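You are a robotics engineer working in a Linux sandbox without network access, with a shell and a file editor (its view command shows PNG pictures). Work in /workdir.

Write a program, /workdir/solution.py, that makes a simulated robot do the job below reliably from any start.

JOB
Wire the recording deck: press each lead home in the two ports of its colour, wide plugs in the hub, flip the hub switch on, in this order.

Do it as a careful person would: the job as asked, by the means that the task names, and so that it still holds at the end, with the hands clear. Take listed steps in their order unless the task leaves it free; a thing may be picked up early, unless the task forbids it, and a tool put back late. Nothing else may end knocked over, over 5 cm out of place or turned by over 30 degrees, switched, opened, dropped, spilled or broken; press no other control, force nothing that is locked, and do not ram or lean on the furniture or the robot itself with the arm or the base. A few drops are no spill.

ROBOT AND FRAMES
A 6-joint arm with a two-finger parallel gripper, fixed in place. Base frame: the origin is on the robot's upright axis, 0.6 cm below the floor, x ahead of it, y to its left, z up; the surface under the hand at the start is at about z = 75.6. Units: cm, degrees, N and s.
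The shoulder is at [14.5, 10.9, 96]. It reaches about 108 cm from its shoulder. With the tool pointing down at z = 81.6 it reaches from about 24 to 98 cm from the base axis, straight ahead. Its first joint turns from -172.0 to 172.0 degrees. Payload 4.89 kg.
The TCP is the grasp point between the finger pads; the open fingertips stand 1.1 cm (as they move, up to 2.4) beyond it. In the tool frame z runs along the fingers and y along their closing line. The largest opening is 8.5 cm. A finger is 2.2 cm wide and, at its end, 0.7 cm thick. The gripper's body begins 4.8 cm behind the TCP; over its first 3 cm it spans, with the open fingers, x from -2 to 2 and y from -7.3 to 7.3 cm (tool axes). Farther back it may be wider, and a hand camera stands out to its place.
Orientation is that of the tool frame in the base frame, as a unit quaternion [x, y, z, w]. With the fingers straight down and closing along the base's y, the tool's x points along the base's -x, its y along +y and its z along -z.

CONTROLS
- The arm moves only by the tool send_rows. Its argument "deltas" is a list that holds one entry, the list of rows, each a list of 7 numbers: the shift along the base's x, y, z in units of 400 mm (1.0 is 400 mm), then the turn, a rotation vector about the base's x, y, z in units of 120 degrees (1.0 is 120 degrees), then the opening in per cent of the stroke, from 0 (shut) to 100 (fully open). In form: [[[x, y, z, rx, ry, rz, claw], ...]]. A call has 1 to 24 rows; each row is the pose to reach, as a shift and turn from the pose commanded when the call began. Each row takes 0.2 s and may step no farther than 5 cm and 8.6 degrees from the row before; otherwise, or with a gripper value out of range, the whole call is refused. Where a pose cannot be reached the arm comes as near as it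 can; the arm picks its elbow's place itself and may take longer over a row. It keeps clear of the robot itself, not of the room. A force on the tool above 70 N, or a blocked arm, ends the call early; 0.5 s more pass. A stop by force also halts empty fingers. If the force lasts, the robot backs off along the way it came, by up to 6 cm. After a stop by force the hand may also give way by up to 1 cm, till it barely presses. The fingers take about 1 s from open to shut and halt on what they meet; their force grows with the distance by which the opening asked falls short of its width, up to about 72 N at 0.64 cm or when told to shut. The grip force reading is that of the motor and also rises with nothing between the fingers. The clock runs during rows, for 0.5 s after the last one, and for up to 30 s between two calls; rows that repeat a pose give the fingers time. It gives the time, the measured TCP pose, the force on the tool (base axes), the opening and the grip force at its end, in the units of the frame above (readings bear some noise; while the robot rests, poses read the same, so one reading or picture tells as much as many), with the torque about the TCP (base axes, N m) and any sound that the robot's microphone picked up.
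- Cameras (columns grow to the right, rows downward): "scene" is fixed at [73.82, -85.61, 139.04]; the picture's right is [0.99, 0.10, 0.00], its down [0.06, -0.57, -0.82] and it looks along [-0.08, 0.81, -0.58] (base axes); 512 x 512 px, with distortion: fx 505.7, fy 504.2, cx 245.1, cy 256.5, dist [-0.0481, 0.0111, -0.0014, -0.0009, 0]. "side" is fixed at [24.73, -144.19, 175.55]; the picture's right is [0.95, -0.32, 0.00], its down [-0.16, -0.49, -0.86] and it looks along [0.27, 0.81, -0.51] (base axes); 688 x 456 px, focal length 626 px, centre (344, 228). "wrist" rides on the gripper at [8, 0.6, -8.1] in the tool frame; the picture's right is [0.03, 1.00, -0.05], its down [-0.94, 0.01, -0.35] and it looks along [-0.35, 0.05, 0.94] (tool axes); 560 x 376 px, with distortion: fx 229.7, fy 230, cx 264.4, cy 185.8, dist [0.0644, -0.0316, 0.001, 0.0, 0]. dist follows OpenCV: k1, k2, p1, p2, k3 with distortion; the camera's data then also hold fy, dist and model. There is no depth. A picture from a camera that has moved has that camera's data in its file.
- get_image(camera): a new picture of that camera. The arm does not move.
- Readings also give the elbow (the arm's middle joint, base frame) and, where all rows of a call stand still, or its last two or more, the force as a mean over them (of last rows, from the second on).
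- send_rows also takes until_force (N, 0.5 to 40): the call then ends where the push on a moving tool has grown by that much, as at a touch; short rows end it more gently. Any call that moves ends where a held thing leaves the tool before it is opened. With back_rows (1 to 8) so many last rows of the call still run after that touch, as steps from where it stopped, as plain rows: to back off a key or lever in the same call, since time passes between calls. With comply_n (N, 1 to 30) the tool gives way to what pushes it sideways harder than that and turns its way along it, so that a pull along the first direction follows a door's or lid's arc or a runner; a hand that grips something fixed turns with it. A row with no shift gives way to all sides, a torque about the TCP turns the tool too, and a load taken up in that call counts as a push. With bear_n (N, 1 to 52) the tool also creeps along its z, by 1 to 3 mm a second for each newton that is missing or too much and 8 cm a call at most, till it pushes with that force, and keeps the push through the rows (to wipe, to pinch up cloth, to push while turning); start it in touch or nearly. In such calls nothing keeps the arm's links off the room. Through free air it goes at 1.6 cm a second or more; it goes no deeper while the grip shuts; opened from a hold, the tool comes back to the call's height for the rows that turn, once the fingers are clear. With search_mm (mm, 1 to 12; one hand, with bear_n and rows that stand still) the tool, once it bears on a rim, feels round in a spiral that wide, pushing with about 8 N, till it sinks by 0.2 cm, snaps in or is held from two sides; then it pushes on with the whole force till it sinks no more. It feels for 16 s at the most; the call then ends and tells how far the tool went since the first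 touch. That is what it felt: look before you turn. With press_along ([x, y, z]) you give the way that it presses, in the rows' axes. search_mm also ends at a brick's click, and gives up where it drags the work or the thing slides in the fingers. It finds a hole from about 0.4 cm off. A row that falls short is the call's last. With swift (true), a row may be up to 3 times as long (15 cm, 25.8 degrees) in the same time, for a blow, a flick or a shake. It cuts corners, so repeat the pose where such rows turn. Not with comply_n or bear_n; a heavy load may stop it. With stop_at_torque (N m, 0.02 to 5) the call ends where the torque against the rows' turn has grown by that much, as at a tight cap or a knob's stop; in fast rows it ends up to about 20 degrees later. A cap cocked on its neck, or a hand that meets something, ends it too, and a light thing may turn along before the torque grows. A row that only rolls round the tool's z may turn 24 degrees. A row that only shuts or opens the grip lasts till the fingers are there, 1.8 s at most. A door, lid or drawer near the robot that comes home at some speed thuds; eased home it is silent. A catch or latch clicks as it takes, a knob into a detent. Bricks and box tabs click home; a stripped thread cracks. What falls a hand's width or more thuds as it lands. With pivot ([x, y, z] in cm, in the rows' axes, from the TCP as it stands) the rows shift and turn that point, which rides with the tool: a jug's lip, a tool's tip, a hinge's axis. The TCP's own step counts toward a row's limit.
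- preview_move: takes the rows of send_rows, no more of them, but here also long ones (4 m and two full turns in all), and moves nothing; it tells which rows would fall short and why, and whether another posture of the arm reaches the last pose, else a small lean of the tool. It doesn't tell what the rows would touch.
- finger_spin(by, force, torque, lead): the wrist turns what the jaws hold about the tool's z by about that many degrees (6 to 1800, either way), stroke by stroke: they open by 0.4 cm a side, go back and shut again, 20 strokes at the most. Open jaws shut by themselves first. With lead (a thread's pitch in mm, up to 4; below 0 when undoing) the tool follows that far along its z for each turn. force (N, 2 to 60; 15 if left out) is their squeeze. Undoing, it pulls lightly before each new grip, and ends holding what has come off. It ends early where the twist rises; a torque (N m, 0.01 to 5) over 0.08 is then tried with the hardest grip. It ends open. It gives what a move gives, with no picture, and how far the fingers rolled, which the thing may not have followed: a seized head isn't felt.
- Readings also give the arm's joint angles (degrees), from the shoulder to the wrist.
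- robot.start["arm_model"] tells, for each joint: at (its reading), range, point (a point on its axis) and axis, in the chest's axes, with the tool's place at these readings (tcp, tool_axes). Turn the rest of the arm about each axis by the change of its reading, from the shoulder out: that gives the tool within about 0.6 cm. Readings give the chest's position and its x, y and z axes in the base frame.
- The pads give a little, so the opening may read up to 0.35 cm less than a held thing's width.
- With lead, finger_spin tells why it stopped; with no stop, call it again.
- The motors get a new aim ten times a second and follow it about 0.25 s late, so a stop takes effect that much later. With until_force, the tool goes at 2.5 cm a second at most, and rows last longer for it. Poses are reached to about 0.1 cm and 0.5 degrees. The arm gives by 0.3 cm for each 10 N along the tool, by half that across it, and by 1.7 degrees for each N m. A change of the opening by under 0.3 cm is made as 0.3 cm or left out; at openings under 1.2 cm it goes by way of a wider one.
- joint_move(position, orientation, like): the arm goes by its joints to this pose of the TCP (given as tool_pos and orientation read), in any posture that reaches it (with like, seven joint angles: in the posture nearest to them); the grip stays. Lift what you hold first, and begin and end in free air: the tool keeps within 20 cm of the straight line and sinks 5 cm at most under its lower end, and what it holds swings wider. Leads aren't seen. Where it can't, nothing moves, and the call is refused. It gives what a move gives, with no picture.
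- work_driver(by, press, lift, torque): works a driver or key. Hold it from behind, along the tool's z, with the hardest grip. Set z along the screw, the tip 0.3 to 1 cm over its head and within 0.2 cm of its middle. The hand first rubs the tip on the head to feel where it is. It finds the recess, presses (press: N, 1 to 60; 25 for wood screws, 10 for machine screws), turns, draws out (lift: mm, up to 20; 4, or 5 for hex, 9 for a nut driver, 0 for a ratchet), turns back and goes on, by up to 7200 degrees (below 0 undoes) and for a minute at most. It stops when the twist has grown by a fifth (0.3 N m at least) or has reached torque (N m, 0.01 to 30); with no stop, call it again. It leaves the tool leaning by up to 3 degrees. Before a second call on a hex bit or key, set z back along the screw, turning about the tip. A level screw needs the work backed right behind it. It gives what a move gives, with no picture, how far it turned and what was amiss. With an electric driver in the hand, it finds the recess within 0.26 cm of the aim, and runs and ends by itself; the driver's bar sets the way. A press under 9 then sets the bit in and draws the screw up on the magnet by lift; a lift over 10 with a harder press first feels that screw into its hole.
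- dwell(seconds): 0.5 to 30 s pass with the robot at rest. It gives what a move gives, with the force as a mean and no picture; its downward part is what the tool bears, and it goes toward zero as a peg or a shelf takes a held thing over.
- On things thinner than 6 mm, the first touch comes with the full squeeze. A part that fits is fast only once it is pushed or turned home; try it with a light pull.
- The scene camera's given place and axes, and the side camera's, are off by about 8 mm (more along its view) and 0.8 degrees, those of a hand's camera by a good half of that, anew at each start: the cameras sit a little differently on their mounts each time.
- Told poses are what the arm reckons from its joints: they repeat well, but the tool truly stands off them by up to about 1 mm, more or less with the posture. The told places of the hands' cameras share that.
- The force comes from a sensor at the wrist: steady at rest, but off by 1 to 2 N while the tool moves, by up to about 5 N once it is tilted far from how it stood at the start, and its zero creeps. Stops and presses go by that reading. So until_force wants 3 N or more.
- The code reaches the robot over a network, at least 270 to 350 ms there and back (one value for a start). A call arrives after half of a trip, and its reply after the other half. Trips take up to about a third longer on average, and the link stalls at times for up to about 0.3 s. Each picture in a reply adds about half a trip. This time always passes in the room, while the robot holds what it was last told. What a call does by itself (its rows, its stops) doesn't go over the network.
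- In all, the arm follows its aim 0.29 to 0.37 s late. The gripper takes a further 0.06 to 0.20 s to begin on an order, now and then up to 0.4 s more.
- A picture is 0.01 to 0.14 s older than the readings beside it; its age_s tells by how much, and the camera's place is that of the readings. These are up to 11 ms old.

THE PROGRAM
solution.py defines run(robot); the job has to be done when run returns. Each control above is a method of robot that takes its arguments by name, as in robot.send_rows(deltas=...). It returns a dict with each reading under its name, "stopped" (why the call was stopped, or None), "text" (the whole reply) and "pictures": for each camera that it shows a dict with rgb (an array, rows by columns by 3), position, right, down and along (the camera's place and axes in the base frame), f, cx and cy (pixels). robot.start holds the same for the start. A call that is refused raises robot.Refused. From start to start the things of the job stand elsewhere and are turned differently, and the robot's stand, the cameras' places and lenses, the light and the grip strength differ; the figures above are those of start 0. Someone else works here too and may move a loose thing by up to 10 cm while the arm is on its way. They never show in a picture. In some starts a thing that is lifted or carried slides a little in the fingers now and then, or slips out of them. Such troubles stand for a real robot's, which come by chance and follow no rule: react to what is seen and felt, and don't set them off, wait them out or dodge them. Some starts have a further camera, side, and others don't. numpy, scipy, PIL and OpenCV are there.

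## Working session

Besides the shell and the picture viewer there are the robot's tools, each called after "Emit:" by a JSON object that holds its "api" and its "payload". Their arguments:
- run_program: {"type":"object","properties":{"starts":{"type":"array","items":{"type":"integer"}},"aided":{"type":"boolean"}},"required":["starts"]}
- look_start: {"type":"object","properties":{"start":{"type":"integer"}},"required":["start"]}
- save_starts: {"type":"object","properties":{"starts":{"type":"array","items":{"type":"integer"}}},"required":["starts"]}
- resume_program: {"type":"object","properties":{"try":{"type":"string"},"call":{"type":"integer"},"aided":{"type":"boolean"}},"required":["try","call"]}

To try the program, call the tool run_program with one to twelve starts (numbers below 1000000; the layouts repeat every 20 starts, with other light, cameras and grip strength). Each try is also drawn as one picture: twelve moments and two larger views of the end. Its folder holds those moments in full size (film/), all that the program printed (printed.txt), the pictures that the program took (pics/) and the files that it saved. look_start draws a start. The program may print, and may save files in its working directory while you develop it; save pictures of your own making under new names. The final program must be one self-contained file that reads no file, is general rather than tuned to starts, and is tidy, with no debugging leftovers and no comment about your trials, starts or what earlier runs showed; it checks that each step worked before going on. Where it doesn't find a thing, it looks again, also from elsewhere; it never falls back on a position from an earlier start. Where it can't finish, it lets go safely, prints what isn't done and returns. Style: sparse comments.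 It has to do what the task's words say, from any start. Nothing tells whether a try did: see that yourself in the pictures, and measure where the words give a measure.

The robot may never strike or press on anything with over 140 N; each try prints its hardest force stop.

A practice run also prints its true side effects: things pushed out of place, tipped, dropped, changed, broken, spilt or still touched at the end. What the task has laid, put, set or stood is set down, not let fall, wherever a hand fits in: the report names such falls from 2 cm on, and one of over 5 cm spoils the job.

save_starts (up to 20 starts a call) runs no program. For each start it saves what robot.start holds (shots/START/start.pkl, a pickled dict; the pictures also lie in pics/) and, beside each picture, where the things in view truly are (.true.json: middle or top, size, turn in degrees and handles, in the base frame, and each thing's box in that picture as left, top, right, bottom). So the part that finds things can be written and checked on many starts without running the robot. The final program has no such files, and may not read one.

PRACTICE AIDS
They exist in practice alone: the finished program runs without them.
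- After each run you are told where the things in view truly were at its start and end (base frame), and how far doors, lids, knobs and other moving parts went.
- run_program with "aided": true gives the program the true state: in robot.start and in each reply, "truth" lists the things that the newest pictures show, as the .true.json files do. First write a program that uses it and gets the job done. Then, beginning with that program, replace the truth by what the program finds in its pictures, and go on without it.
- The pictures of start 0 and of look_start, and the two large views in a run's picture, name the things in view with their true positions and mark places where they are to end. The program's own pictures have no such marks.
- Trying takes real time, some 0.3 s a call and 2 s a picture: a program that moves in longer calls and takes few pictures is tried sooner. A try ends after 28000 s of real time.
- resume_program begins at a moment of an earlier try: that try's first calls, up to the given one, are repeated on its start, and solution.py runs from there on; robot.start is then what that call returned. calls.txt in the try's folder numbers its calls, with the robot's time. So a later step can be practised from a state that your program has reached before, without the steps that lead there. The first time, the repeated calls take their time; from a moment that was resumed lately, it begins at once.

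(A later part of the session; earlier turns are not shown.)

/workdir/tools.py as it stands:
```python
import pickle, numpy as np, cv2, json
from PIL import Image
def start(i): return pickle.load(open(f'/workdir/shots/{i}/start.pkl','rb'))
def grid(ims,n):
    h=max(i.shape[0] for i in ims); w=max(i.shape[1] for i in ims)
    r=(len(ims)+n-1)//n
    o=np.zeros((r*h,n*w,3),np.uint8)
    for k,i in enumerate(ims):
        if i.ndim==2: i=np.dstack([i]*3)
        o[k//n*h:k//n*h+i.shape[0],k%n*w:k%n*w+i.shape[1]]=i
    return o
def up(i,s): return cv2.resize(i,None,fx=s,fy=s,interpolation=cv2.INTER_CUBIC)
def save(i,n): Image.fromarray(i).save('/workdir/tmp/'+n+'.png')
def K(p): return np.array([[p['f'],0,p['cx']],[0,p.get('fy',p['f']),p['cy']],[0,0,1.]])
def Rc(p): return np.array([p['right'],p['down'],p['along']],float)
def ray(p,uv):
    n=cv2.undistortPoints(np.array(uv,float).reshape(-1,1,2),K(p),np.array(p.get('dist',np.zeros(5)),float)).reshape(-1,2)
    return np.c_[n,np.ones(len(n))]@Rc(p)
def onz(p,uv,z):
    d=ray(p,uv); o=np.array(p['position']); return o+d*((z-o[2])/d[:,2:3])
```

```bash
cd /workdir && ls -R runs/002_start0 | head -70; cat runs/002_start0/calls.txt | head; cut -c1-250 runs/002_start0/printed.txt; python3 -c "
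from tools import *
L=pickle.load(open('runs/002_start0/log.pkl','rb'))
W=[r['pictures']['wrist']['rgb'] for r in L if 'wrist' in r['pictures']]
save(grid([up(w,1.7) for w in W[:4]],2),'a')
save(grid([up(w,1.7) for w in W[4:10]],2),'b')
print(set(t['name'] for r in L for t in r['truth']))
"
```

```text
runs/002_start0:
calls.txt
film
film.png
log.pkl
pics
printed.txt
solution.py

runs/002_start0/film:
00_0s.png
01_6s.png
02_11s.png
03_11s.png
04_12s.png
05_17s.png
06_25s.png
07_30s.png
08_31s.png
09_31s.png
10_35s.png
11_36s.png

runs/002_start0/pics:
000_scene.json
000_scene.png
000_side.json
000_side.png
000_wrist.json
000_wrist.png
002_wrist.json
002_wrist.png
005_wrist.json
005_wrist.png
007_wrist.json
007_wrist.png
009_wrist.json
009_wrist.png
011_scene.json
011_scene.png
012_side.json
012_side.png
014_wrist.json
014_wrist.png
017_wrist.json
017_wrist.png
019_wrist.json
019_wrist.png
021_wrist.json
021_wrist.png
024_wrist.json
024_wrist.png
028_wrist.json
028_wrist.png
029_scene.json
029_scene.png
032_wrist.json
032_wrist.png
033_scene.json
033_scene.png
1 2.8 s send_rows
2 3.2 s get_image
3 6.0 s send_rows
4 6.4 s get_image
5 8.4 s send_rows
6 8.8 s get_image
7 10.8 s send_rows
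8 11.2 s get_image
9 11.7 s get_image
10 12.3 s get_image
[{'name': 'red lead', 'centre': [72.9, -19.7, 77.0], 'corners': [[80.8, -24.9, 77.2], [69.2, -13.2, 77.0], [67.1, -14.9, 77.0], [77.3, -26.9, 77.2]], 'top_z': 77.3}, {'name': 'wide red plug', 'centre': [82.7, -25.2, 77.2], 'size': [1.7, 0.9, 4.4], 'y
cmd [ 75.87 -39.69  82.8 ] [] time: 2.8 | tool_pos: [75.89, -39.66, 82.8] | orientation: [0.108, 0.97, -0.022, 0.215] | force: [-0.8, -0.3, 0.4] | wrist_torque: [0.01, -0.12, -0.01] | opening: 8.52 | gripper_force: 0.0 | joint angles: [-43.0, 44.9, 0
dict_keys(['stopped', 'text', 'taken', 'truth', 'pictures']) taken
cmd [ 79.39 -24.09  82.8 ] [] time: 6.0 | tool_pos: [79.37, -24.16, 82.83] | orientation: [0.108, 0.97, -0.024, 0.216] | force: [-0.6, -0.7, 0.4] | wrist_torque: [0.11, -0.09, 0.01] | opening: 8.52 | gripper_force: 0.1 | joint angles: [-30.6, 41.6, 0
dict_keys(['stopped', 'text', 'taken', 'truth', 'pictures']) taken
cmd [82.91 -8.48 82.8 ] [] time: 8.4 | tool_pos: [82.88, -8.51, 82.73] | orientation: [0.108, 0.97, -0.025, 0.216] | force: [-0.2, -0.1, 0.5] | wrist_torque: [0.04, -0.03, -0.01] | opening: 8.52 | gripper_force: 0.0 | joint angles: [-16.8, 42.1, 0.0,
dict_keys(['stopped', 'text', 'taken', 'truth', 'pictures']) taken
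cmd [86.42  7.13 82.8 ] [] time: 10.8 | tool_pos: [86.4, 7.14, 82.74] | orientation: [0.107, 0.97, -0.025, 0.216] | force: [-0.4, -0.5, -0.2] | wrist_torque: [0.07, -0.11, 0.01] | opening: 8.52 | gripper_force: 0.0 | joint angles: [-3.2, 45.9, 0.0, 8
dict_keys(['stopped', 'text', 'taken', 'truth', 'pictures']) taken
dict_keys(['stopped', 'text', 'taken', 'truth', 'pictures']) taken
dict_keys(['stopped', 'text', 'taken', 'truth', 'pictures']) taken
cmd [87.4   6.91 80.8 ] [] time: 14.8 | tool_pos: [87.42, 7.01, 80.73] | orientation: [0.11, 0.99, -0.009, 0.087] | force: [-0.2, 0.2, 0.1] | wrist_torque: [-0.03, -0.05, -0.03] | opening: 8.52 | gripper_force: 0.0 | joint angles: [-4.1, 50.9, 0.0, 6
dict_keys(['stopped', 'text', 'taken', 'truth', 'pictures']) taken
cmd [85.2  -2.84 80.8 ] [] time: 17.0 | tool_pos: [85.21, -2.81, 80.79] | orientation: [0.11, 0.99, -0.008, 0.087] | force: [0.1, 0.0, 0.0] | wrist_torque: [-0.03, 0.01, -0.03] | opening: 8.52 | gripper_force: 0.0 | joint angles: [-11.8, 47.7, 0.0, 7
dict_keys(['stopped', 'text', 'taken', 'truth', 'pictures']) taken
cmd [ 83.  -12.6  80.8] [] time: 19.1 | tool_pos: [83.04, -12.52, 80.73] | orientation: [0.11, 0.99, -0.008, 0.086] | force: [-0.4, -0.1, -0.3] | wrist_torque: [0.0, -0.07, -0.03] | opening: 8.52 | gripper_force: 0.1 | joint angles: [-19.6, 46.3, 0.0
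dict_keys(['stopped', 'text', 'taken', 'truth', 'pictures']) taken
cmd [ 79.92 -26.26  80.8 ] [] time: 21.5 | tool_pos: [79.9, -26.22, 80.72] | orientation: [0.11, 0.99, -0.007, 0.086] | force: [-0.1, 0.3, -0.3] | wrist_torque: [-0.07, -0.03, -0.04] | opening: 8.52 | gripper_force: 0.0 | joint angles: [-30.4, 46.7, 
dict_keys(['stopped', 'text', 'taken', 'truth', 'pictures']) taken
cmd [ 73.48 -41.21  80.8 ] [] time: 24.7 | tool_pos: [73.57, -41.15, 80.78] | orientation: [0.11, 0.99, -0.009, 0.086] | force: [-0.5, -0.3, -0.2] | wrist_torque: [0.04, -0.09, 0.0] | opening: 8.52 | gripper_force: 0.2 | joint angles: [-42.6, 47.6, 0
dict_keys(['stopped', 'text', 'taken', 'truth', 'pictures']) taken
cmd [ 77.  -25.6  82.8] [] time: 27.9 | tool_pos: [77.01, -25.55, 82.76] | orientation: [0.111, 0.994, -0.001, 0.001] | force: [0.0, -0.1, -0.6] | wrist_torque: [0.0, -0.03, -0.02] | opening: 1.72 | gripper_force: 0.1 | joint angles: [-30.0, 44.9, 0.
dict_keys(['stopped', 'text', 'taken', 'truth', 'pictures']) taken
dict_keys(['stopped', 'text', 'taken', 'truth', 'pictures']) taken
cmd [ 77.  -25.6  82.8] [] time: 32.5 | tool_pos: [77.0, -25.56, 82.77] | orientation: [0.111, 0.994, -0.001, 0.001] | force: [0.0, 0.0, -0.9] | mean force: [0.12, 0.14, -0.77] | wrist_torque: [-0.01, -0.02, -0.02] | opening: 0.0 | gripper_force: 51.
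dict_keys(['stopped', 'text', 'taken', 'truth', 'pictures']) taken
dict_keys(['stopped', 'text', 'taken', 'truth', 'pictures']) taken
{'red lead', 'yellow lead', 'wide red plug', 'green lead', 'narrow yellow plug', 'wide white plug', 'orange lead', 'narrow white plug', 'round orange plug', 'narrow green plug', 'narrow red plug', 'blue lead', 'white lead', 'wide green plug', 'wide yellow plug'}
```

View /workdir/tmp/a.png

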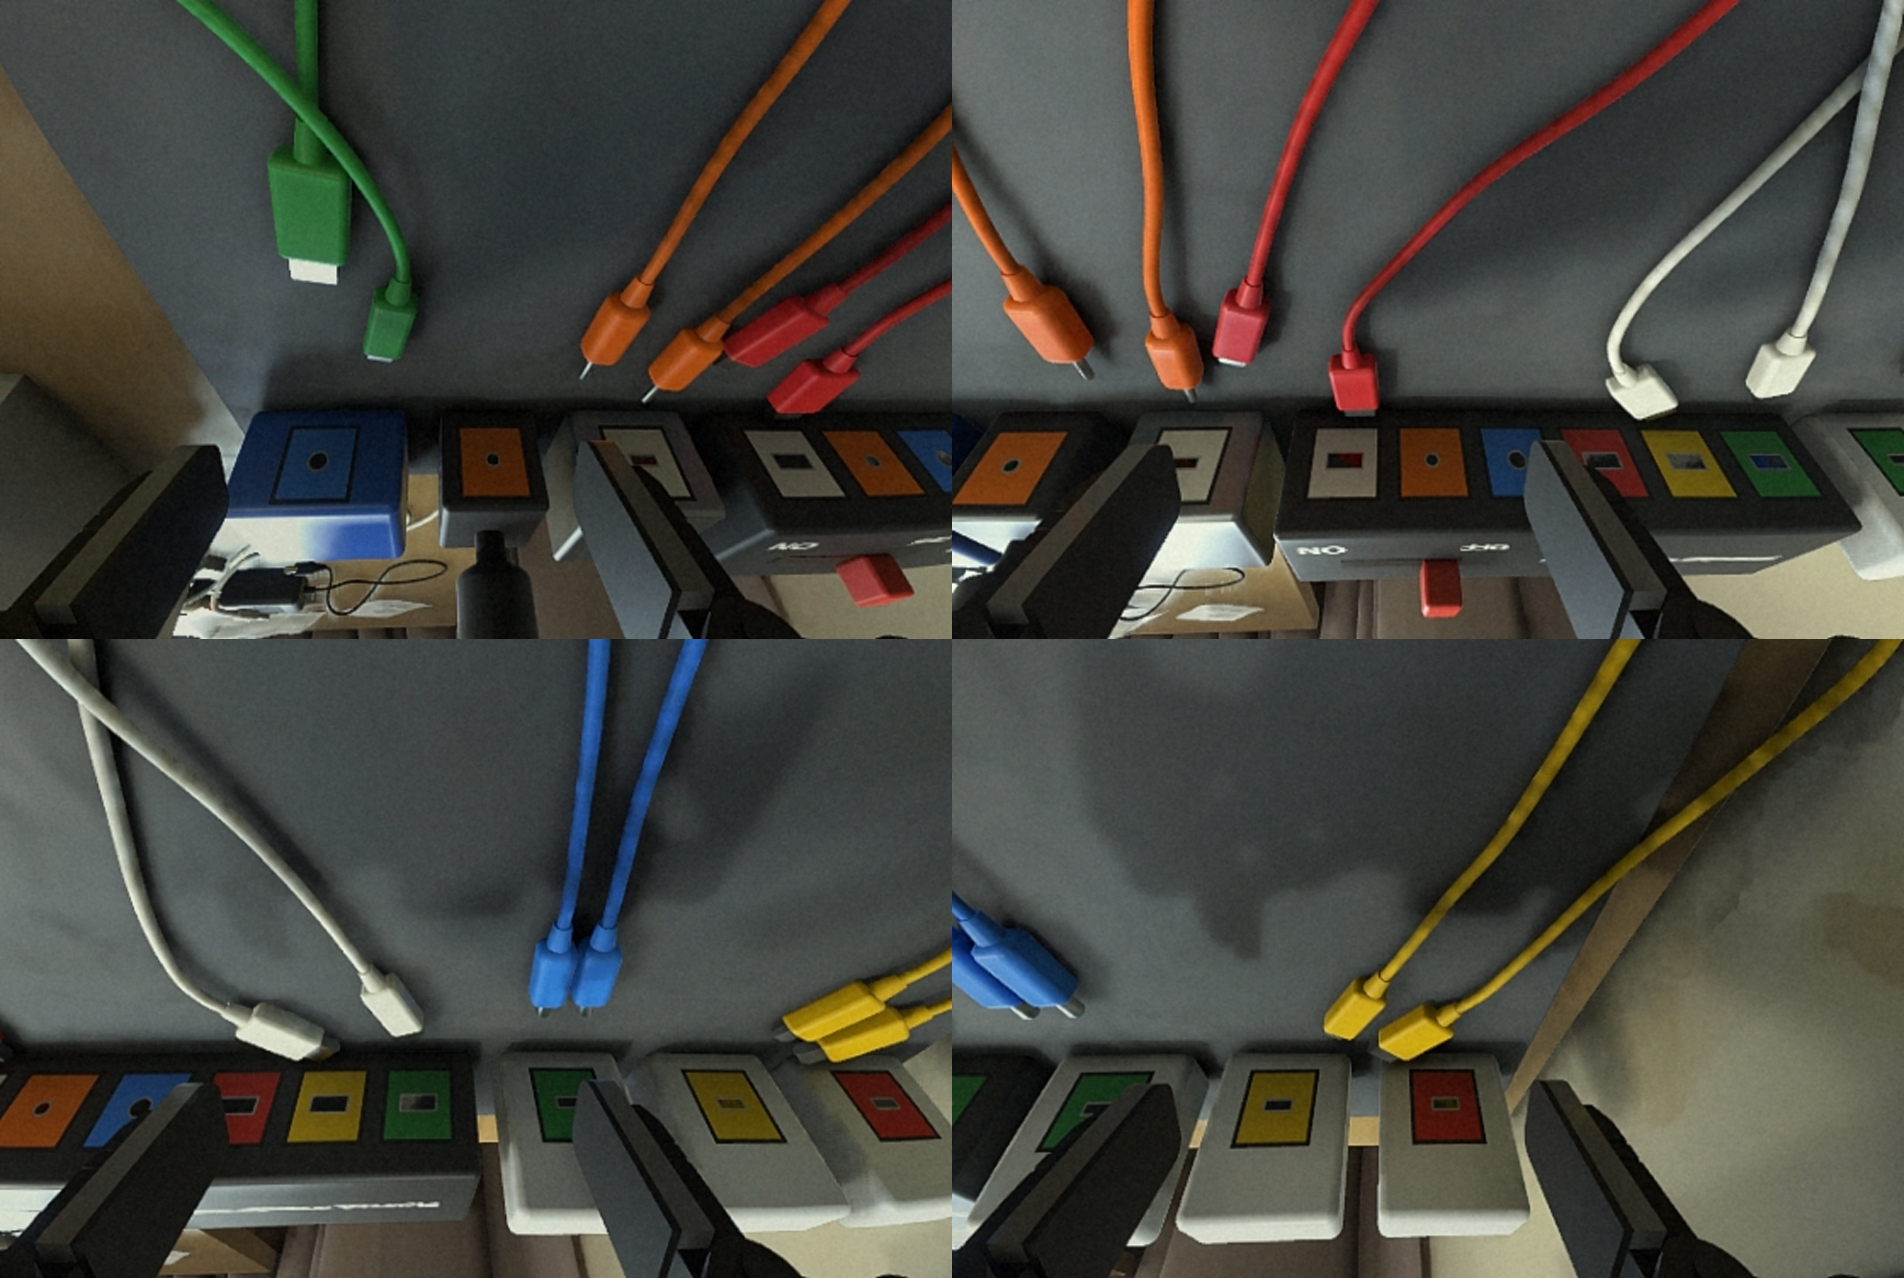

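View /workdir/tmp/b.png

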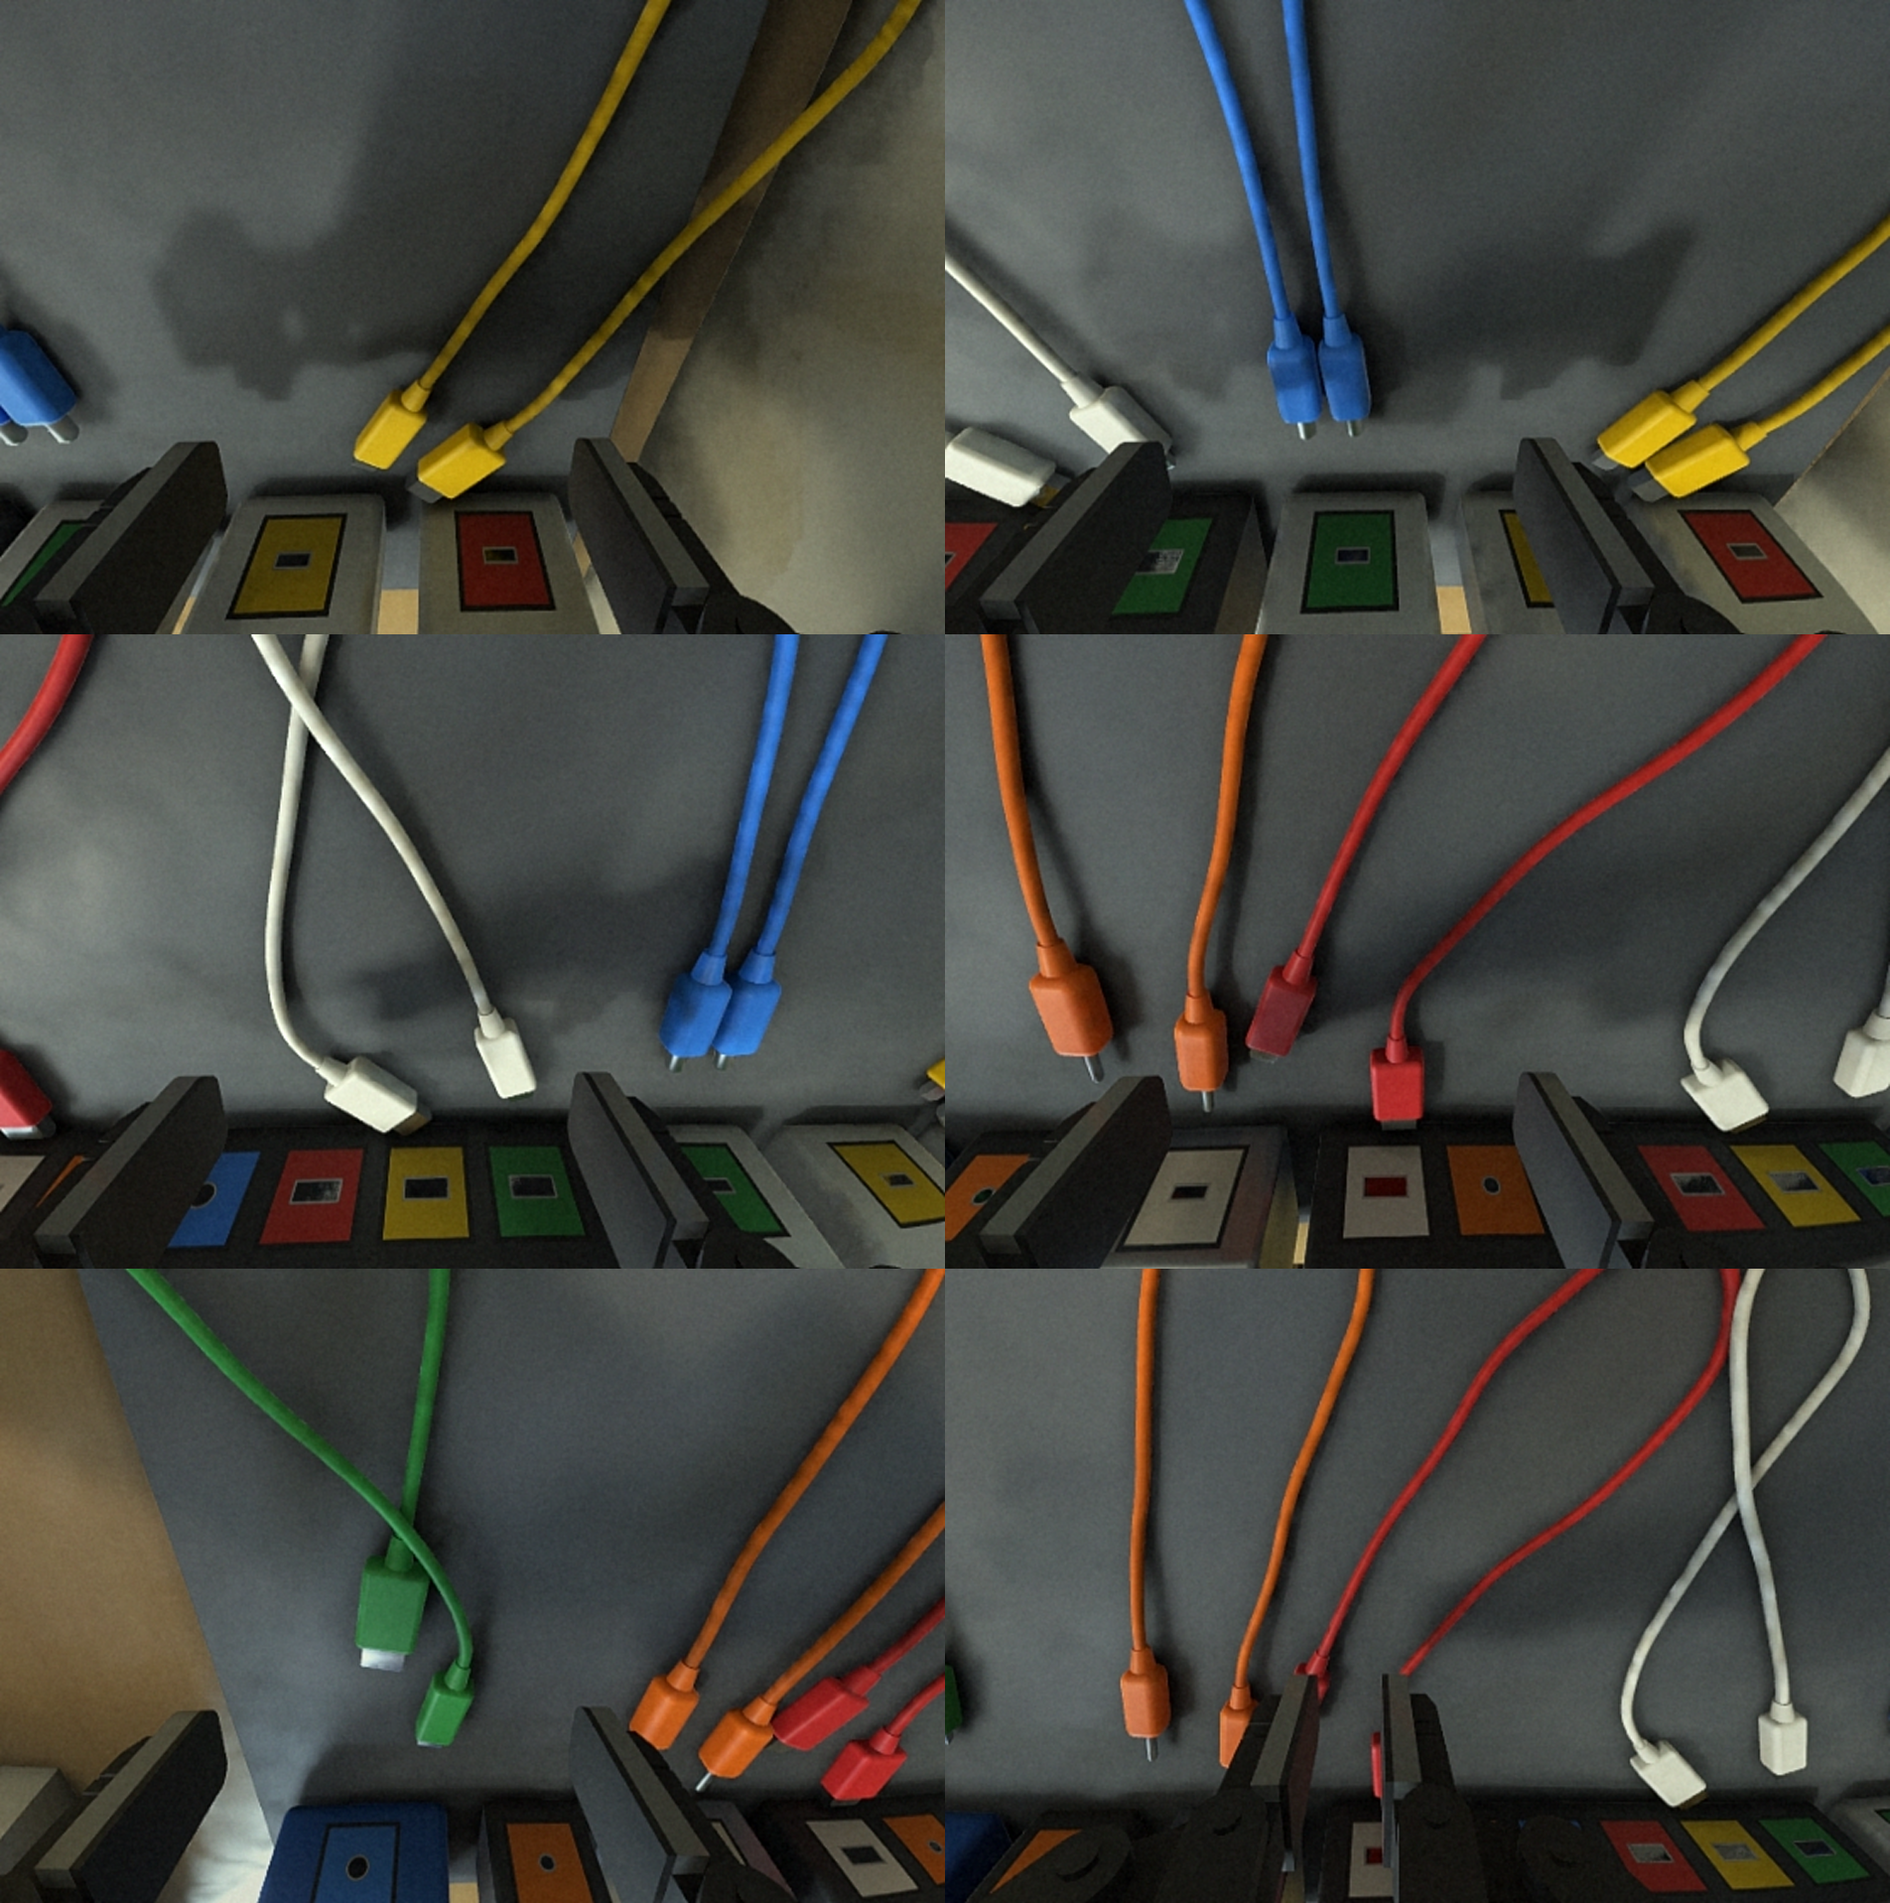

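```bash
cd /workdir && mkdir -p src && cat > src/a_geom.py <<'E'
"""Wire the recording deck: seat the twelve plugs in their ports, then slide the hub switch on.

Lengths are in cm. The deck frame has its origin on the deck's top under the middle of the
row of ports, x into the ports, y along the row and z up.
"""
import cv2
import numpy as np
from scipy import ndimage
from scipy.optimize import least_squares
from scipy.spatial.transform import Rotation

TABLE_Z = 75.6
DECK_SIZE = (33.0, 64.0)
DECK_THICK = 0.8
FACE_FROM_MIDDLE = 10.5


def rot(axis, degrees):
    return Rotation.from_euler(axis, degrees, degrees=True).as_matrix()


def rotvec(vector):
    return cv2.Rodrigues(np.asarray(vector, float))[0]


def wrap(degrees):
    return (degrees + 180) % 360 - 180


class Pose:
    """A rigid frame: p is its origin and the columns of R are its axes."""

    def __init__(self, p=(0, 0, 0), R=np.eye(3)):
        self.p, self.R = np.array(p, float), np.array(R, float)

    def __call__(self, points):
        return np.asarray(points, float) @ self.R.T + self.p

    def __mul__(self, other):
        return Pose(self(other.p), self.R @ other.R)

    def inv(self):
        return Pose(-self.p @ self.R, self.R.T)

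    def shifted(self, x=0.0, y=0.0, z=0.0):
        return Pose(self.p + (x, y, z), self.R)

    @property
    def yaw(self):
        return np.degrees(np.arctan2(self.R[1, 0], self.R[0, 0]))


def lattice(xs, ys, zs):
    return np.stack(np.meshgrid(xs, ys, zs, indexing="ij"), -1).squeeze()


def sample(image, uv, outside=0.0):
    flat = uv.reshape(-1, 2).astype(np.float32)
    count = len(flat)
    flat = np.resize(flat, (count // 1024 + 1, 1024, 2))
    values = cv2.remap(image, flat, None, cv2.INTER_LINEAR, borderValue=(outside,) * 4)
    values = values.reshape((-1,) + image.shape[2:])[:count]
    return values.reshape(uv.shape[:-1] + image.shape[2:])


class View:
    """A picture with its lens; pose is the camera's place in the frame worked in."""

    def __init__(self, picture):
        self.rgb = np.asarray(picture["rgb"], np.float32)
        axes = np.array([picture["right"], picture["down"], picture["along"]], float).T
        self.told = Pose(picture["position"], Rotation.from_matrix(axes).as_matrix())
        self.pose = self.told
        self.focal = np.array([picture["f"], picture.get("fy", picture["f"])], float)
        self.centre = np.array([picture["cx"], picture["cy"]], float)
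        self.dist = np.array(picture.get("dist", np.zeros(5)), float)
        self.clear = np.ones(self.rgb.shape[:2], np.float32)

    def project(self, points, pose=None):
        pose = pose or self.pose
        q = (np.asarray(points, float) - pose.p) @ pose.R
        depth = np.maximum(q[..., 2], 1e-3)
        x, y = q[..., 0] / depth, q[..., 1] / depth
        k1, k2, p1, p2, k3 = self.dist
        r2 = np.minimum(x * x + y * y, 2.6)
        gain = 1 + r2 * (k1 + r2 * (k2 + r2 * k3))
        x, y = np.clip(x, -9, 9), np.clip(y, -9, 9)
        u = x * gain + 2 * p1 * x * y + p2 * (r2 + 2 * x * x)
        v = y * gain + 2 * p2 * x * y + p1 * (r2 + 2 * y * y)
        return np.stack([u, v], -1) * self.focal + self.centre
E
cat > t1.py <<'E'
from tools import *
exec(open('src/a_geom.py').read())
G=lattice(np.arange(10,120,.5),np.arange(-70,100,.5),[76.4])
ims=[]
for i in (0,2,3,6,8,9,12,16):
    s=start(i)
    for c in ('scene','wrist','side'):
        v=View(s['pictures'][c]); ims.append(np.clip(sample(v.rgb,v.project(G))*1.4,0,255).astype(np.uint8))
save(grid(ims,6),'a')
E
python3 t1.py
```

```text
(no output)
```

View /workdir/tmp/a.png

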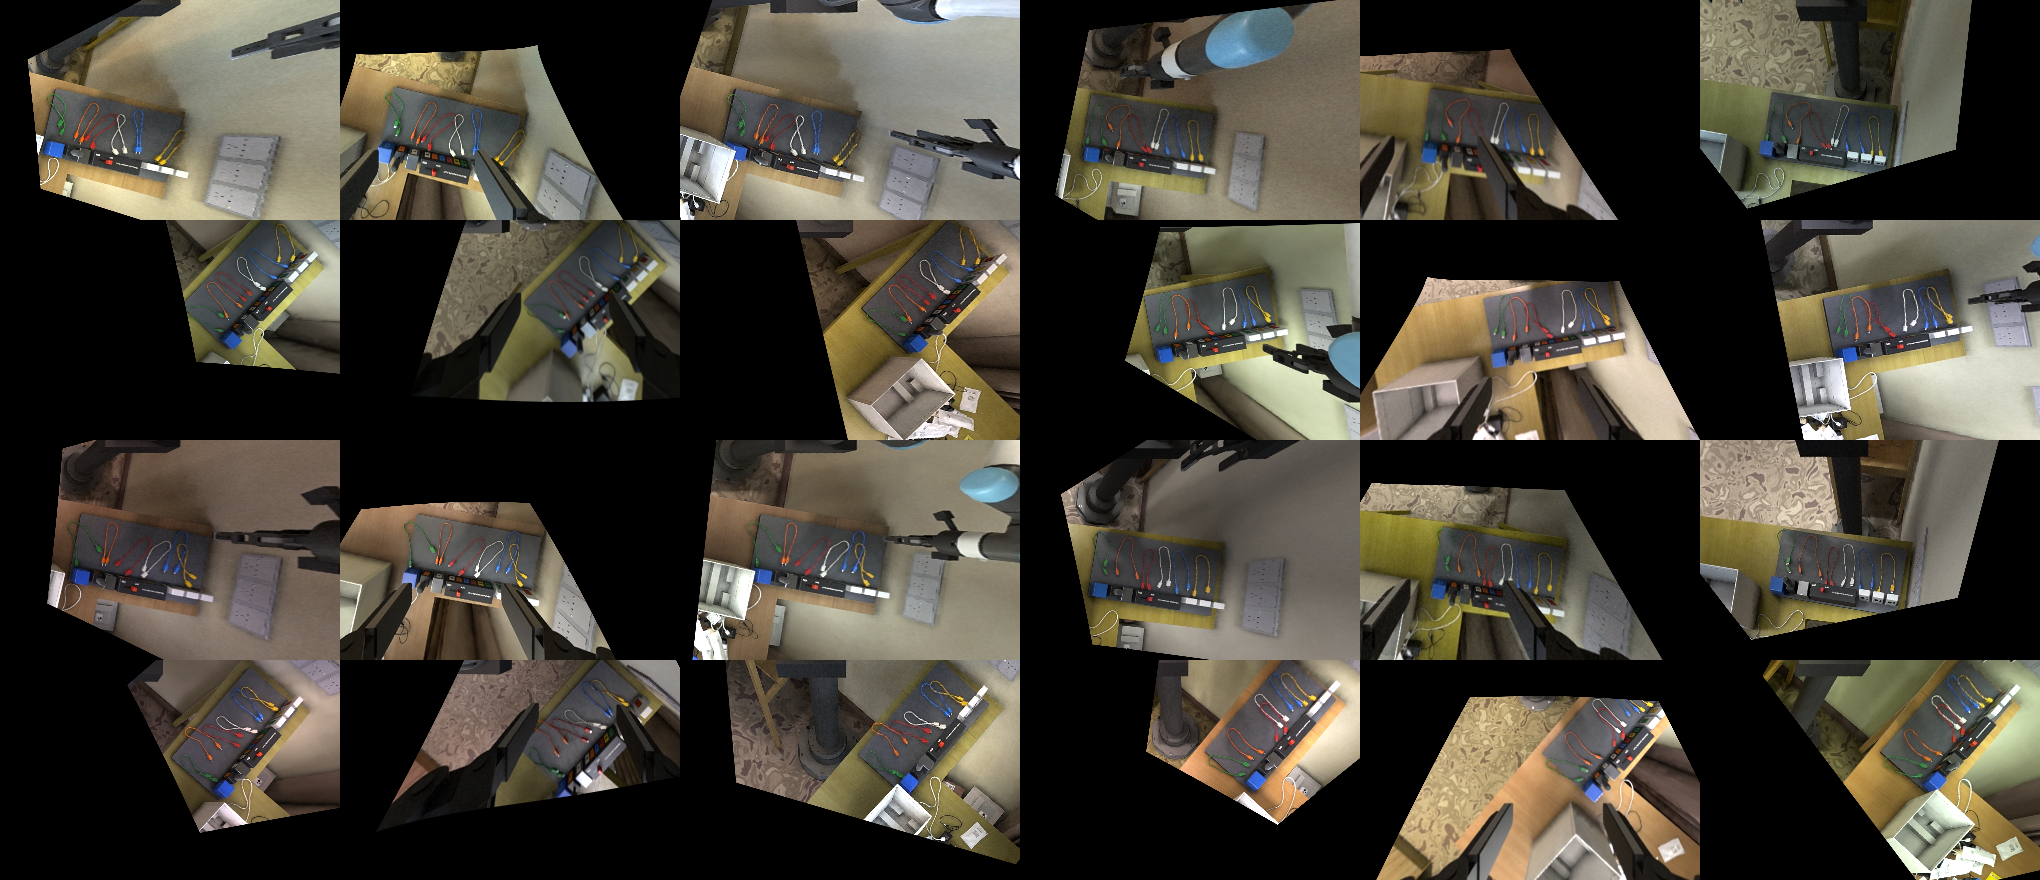

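```bash
cd /workdir && cat > src/b_deck.py <<'E'


def warmth(view):
    rgb = cv2.GaussianBlur(view.rgb, (0, 0), 0.8) + 8
    return np.clip(np.log((rgb[..., 0] + rgb[..., 1]) / (2 * rgb[..., 2])), -0.1, 0.7)


def deck_outline(margin):
    """Points just off the plate's near side and its two ends, from the plate's middle."""
    hx, hy = DECK_SIZE[0] / 2, DECK_SIZE[1] / 2
    xs, ys = np.arange(1 - hx, hx - 7), np.arange(1 - hy, hy)
    return np.vstack([lattice(-hx - margin, ys, 0), lattice(xs, hy + margin, 0),
                      lattice(xs, -hy - margin, 0)])


def find_deck(views):
    """The grey plate on the wooden table, as a deck frame and the contrast of its outline."""
    axis = np.arange(-130.0, 130.0)
    tops = [sample(warmth(v), v.project(lattice(axis, axis, TABLE_Z + DECK_THICK)), np.nan)
            for v in views]
    best = (-1, None)
    for yaw in np.arange(-180, 180, 2.0):
        turned = lattice(np.arange(10.0, 130), np.arange(-110.0, 110), 0) @ rot("z", yaw).T
        score = 0
        for top in tops:
            image = sample(top, turned[..., 1::-1] - axis[0], np.nan)
            across = np.nan_to_num(np.clip(np.roll(image, 1, 0) - np.roll(image, -1, 0), -0.3, 0.3))
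            along = np.nan_to_num(np.clip(np.roll(image, 1, 1) - np.roll(image, -1, 1), -0.3, 0.3))
            across = np.roll(cv2.blur(across, (int(DECK_SIZE[1]), 3)), int(DECK_SIZE[0] / 2), 0)
            along = np.roll(cv2.blur(along, (3, int(DECK_SIZE[0]) - 6)), 3, 0)
            half = int(DECK_SIZE[1] / 2)
            score = score + 2 * across + np.roll(along, half, 1) - np.roll(along, -half, 1)
        peak = np.unravel_index(np.argmax(score), score.shape)
        if score[peak] > best[0]:
            best = (score[peak], np.array([*turned[peak][:2], yaw]))

    maps = [warmth(v) for v in views]

    def contrast(guess, margin):
        plate = Pose((*guess[:2], TABLE_Z + DECK_THICK), rot("z", guess[2]))
        steps = [sample(m, v.project(plate(deck_outline(margin))), np.nan)
                 - sample(m, v.project(plate(deck_outline(-margin))), np.nan)
                 for v, m in zip(views, maps)]
        return np.nan_to_num(np.clip(steps, -0.3, 0.3)).mean()

    guess = best[1]
    for step in (1.0, 1.0, 0.5, 0.5, 0.25):
        trials = guess + step * lattice(*[(0, -1, 1)] * 3).reshape(-1, 3)
        guess = max(trials, key=lambda t: contrast(t, 1.5) + contrast(t, 0.6))
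    plate = Pose((*guess[:2], TABLE_Z + DECK_THICK), rot("z", guess[2]))
    return plate * Pose((FACE_FROM_MIDDLE, 0, 0)), contrast(guess, 1.5)
E
cat > t1.py <<'E'
from tools import *
import time
exec(open('src/a_geom.py').read()+open('src/b_deck.py').read())
G=lattice(np.arange(-35,15,.25),np.arange(-45,45,.25),[0])
ims=[]
for i in range(20):
    s=start(i); t=time.time()
    V=[View(s['pictures'][c]) for c in ('scene','wrist')]
    D,c=find_deck(V)
    print(i,D.p.round(1),round(D.yaw,1),c,D.inv()([0,0,0]).round(1),time.time()-t)
    v=V[1]; im=np.clip(sample(v.rgb,v.project(D(G)))*1.4,0,255).astype(np.uint8)
    cv2.rectangle(im,(13*4,8*4),(77*4,41*4),(255,0,255)); cv2.line(im,(0,140),(360,140),(0,255,255))
    ims.append(im)
save(grid(ims,5),'a')
E
python3 t1.py
```

```text
0 [ 86.7 -17.1  76.4] -12.8 0.2648887 [-88.4  -2.5 -76.4] 0.4251871109008789
1 [ 78.1 -13.1  76.4] -5.5 0.2096133 [-79.    5.5 -76.4] 0.38770174980163574
2 [88.4 -8.  76.4] -8.3 0.1690737 [-88.7  -4.8 -76.4] 0.39531755447387695
3 [50.  60.7 76.4] 46.2 0.21361977 [-78.4  -5.9 -76.4] 0.464663028717041
4 [74.  31.1 76.4] 15.0 0.26618662 [-79.5 -10.9 -76.4] 0.4336230754852295
5 [74.8  0.  76.4] -1.2 0.20424324 [-74.8  -1.7 -76.4] 0.413104772567749
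6 [69.2 26.8 76.4] 10.8 0.24390449 [-73.  -13.5 -76.4] 0.40307044982910156
7 [80.6  6.6 76.4] 2.2 0.2337284 [-80.8  -3.4 -76.4] 0.384218692779541
8 [79.3 -2.9 76.4] -10.5 0.20796584 [-78.5 -11.5 -76.4] 0.3566458225250244
9 [86.  -5.2 76.4] -9.5 0.24457806 [-85.6  -9.1 -76.4] 0.3849952220916748
10 [80.2  7.3 76.4] 6.5 0.2154293 [-80.5   1.9 -76.4] 0.47362804412841797
11 [85.1 20.9 76.4] 15.2 0.19744703 [-87.6   2.2 -76.4] 0.3806455135345459
12 [50.1 59.  76.4] 48.8 0.17234285 [-77.4  -1.3 -76.4] 0.3651423454284668
13 [80.6 10.7 76.4] 4.8 0.25094205 [-81.2  -4.  -76.4] 0.36931729316711426
14 [81.8 14.6 76.4] 5.8 0.21310233 [-82.8  -6.3 -76.4] 0.4370541572570801
15 [75.2 -0.4 76.4] 6.2 0.2306797 [-74.7   8.6 -76.4] 0.39044952392578125
16 [50.2 62.3 76.4] 48.8 0.22541225 [-80.   -3.3 -76.4] 0.4080510139465332
17 [79.2 21.  76.4] 11.5 0.22351168 [-81.8  -4.8 -76.4] 0.40281081199645996
18 [ 78.6 -12.   76.4] -10.5 0.20708437 [-79.5  -2.5 -76.4] 0.390582799911499
19 [86.7 11.2 76.4] 0.5 0.21673372 [-86.8 -10.5 -76.4] 0.39101171493530273
```

View /workdir/tmp/a.png

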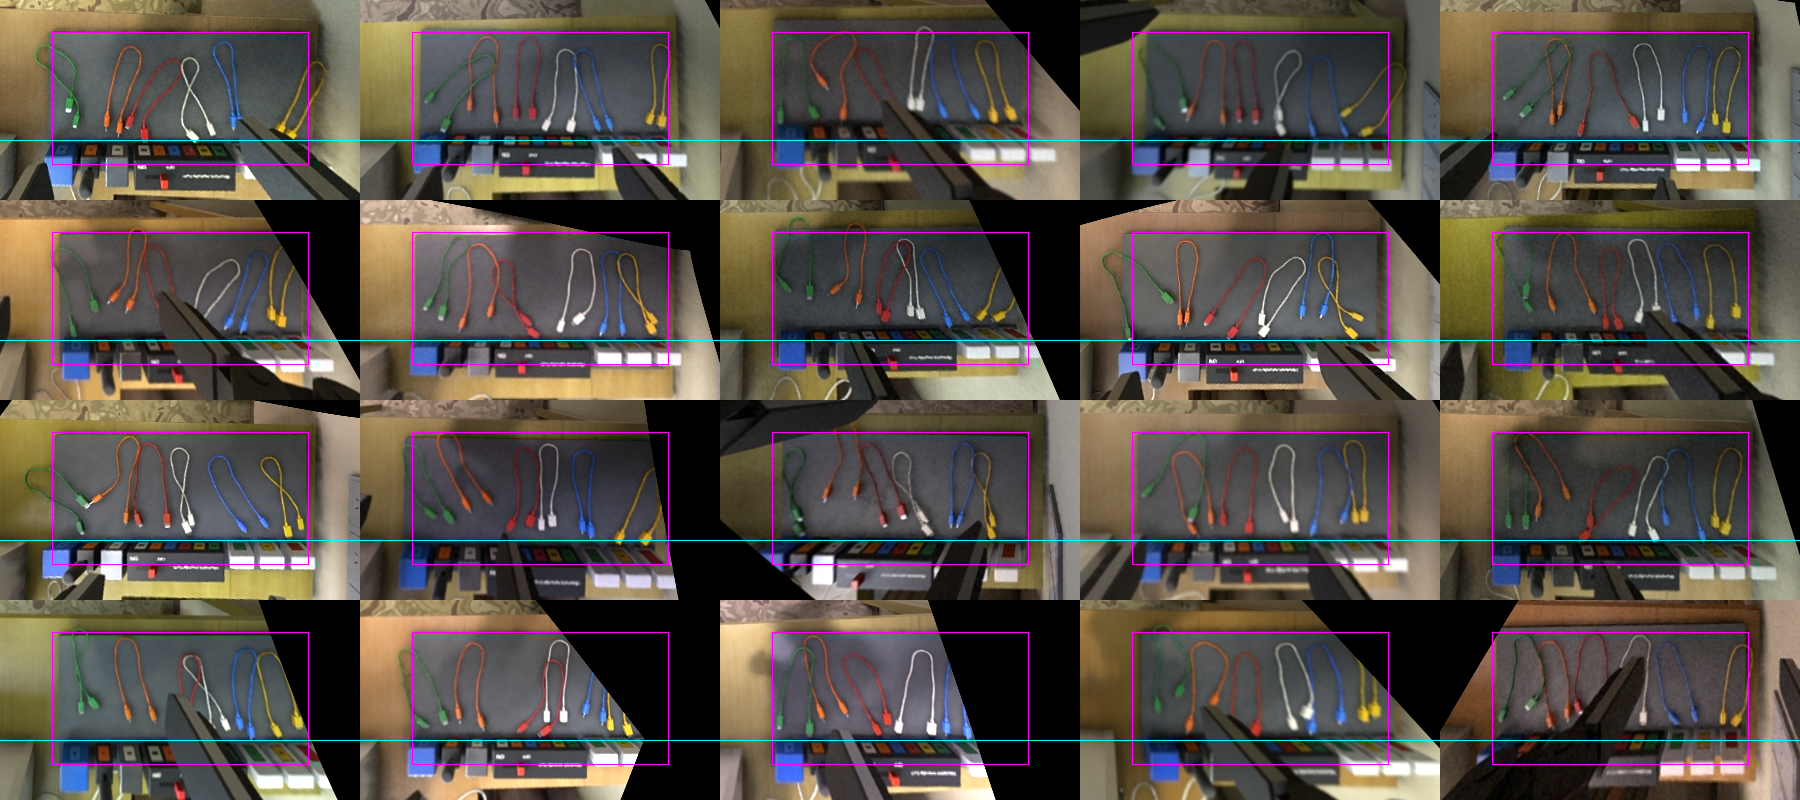

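```bash
cd /workdir && cat > src/c_arm.py <<'E'


TOOL_DOWN = np.diag([-1.0, 1.0, -1.0])
STROKE = 8.52


def attitude(yaw=0.0, lean=0.0, roll=0.0):
    """Tool axes; with a lean the fingers point toward the ports and the hand stays back."""
    return rot("z", yaw) @ rot("x", roll) @ rot("y", -lean) @ TOOL_DOWN


class Arm:
    """The robot's controls, with all poses in one working frame."""

    def __init__(self, robot):
        self.robot = robot
        self.frame = Pose()
        self.reply = robot.start
        self.aim = self.measured()
        self.gap = robot.start["opening"]
        self.told_mount = self.aim.inv() * View(robot.start["pictures"]["wrist"]).told
        self.mount_fix = Pose()

    def measured(self):
        return Pose(self.reply["tool_pos"], Rotation.from_quat(self.reply["orientation"]).as_matrix())

    @property
    def pose(self):
        return self.frame.inv() * self.measured()

    @property
    def mount(self):
        return self.told_mount * self.mount_fix

    def send(self, poses, **options):
        """Runs through the poses, a row each; tells whether the call was stopped."""
        poses = [self.frame * pose for pose in poses]
        for first in range(0, len(poses), 24):
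            part = poses[first:first + 24]
            rows = [[*(pose.p - self.aim.p) / 40,
                     *Rotation.from_matrix(pose.R @ self.aim.R.T).as_rotvec(degrees=True) / 120,
                     np.clip(100 * self.gap / STROKE, 0, 100)] for pose in part]
            self.reply = self.robot.send_rows(deltas=[np.array(rows).tolist()], **options)
            self.aim = part[-1]
            if self.reply["stopped"]:
                self.aim = self.measured()
                return True
        return False

    def move(self, *goals, step=4.0, turn=8.0, rest=1, gap=None, **options):
        if gap is not None:
            self.gap = gap
        here, poses = self.frame.inv() * self.aim, []
        for goal in goals:
            spin = Rotation.from_matrix(goal.R @ here.R.T).as_rotvec()
            count = int(max(np.linalg.norm(goal.p - here.p) / step,
                            np.degrees(np.linalg.norm(spin)) / turn)) + 1
            poses += [Pose(here.p + t * (goal.p - here.p), rotvec(t * spin) @ here.R)
                      for t in np.arange(1, count + 1) / count]
            here = goal
        return self.send(poses + [here] * rest, **options)

    def look(self):
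        view = View(self.robot.get_image(camera="wrist")["pictures"]["wrist"])
        view.pose = self.frame.inv() * view.told * self.mount_fix
        return view
E
cat > src/dev.py <<'E'


import pickle as _pk
class Logger:
    def __init__(s, robot, verbose=False):
        s._r = robot; s.start = robot.start; s.Refused = robot.Refused; s.log = [('start', {}, robot.start)]; s.v = verbose
    def __getattr__(s, name):
        def call(**kw):
            r = getattr(s._r, name)(**kw)
            s.log.append((name, kw, r))
            if s.v and name != 'get_image':
                print(len(s.log) - 1, name, {k: v for k, v in kw.items() if k != 'deltas'}, ' | '.join(l for l in r['text'].split('\n') if not l.startswith(('chest', 'elbow', 'joint'))))
            return r
        return call
    def dump(s, **extra):
        _pk.dump(s.log, open('log.pkl', 'wb'))
E
cat > src/x1.py <<'E'
def run(robot):
    robot=Logger(robot,True)
    try: go(robot)
    finally: robot.dump()
def go(robot):
    a=Arm(robot)
    a.frame,c=find_deck([View(robot.start['pictures'][c]) for c in ('scene','wrist')])
    for y in (-16,0,16):
        a.move(Pose((-16,y,17),attitude(0,20)),rest=2); a.look()
    for y,yaw,lean in ((20,25,25),(14,-25,25),(0,30,25),(0,-30,25),(-14,25,25),(-22,-25,25)):
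        a.move(Pose((-8,y,9),attitude(yaw,lean)),rest=2); a.look()
    for y in (-25,-12,0,12,21):
        a.move(Pose((-6,y,9),attitude(0,12)),rest=2); a.look()
    robot.dwell(seconds=1)
    for y in (20,0,-20):
        a.move(Pose((-3,y,15),attitude(0,0)),rest=2); a.look()
    a.move(Pose((-22,18,6),attitude(0,0)),rest=2)
    for g in (4,2.6,1.7,1.2):
        a.move(gap=g,rest=4); a.look(); robot.get_image(camera='scene')
    a.move(Pose((-22,18,0),attitude(0,0)),step=.2,until_force=4)
    robot.dwell(seconds=1)
    for k in range(4):
        a.move(a.frame.inv()*a.aim.shifted(z=.05),rest=3)
    a.move(a.pose.shifted(z=2),gap=2.6,rest=3)
    a.move(a.pose.shifted(z=-3),step=.5,until_force=4)
    robot.dwell(seconds=1)
    a.move(a.pose.shifted(z=2),rest=3)
E
cat src/a_geom.py src/b_deck.py src/c_arm.py src/dev.py src/x1.py > solution.py
```

```text
(no output)
```

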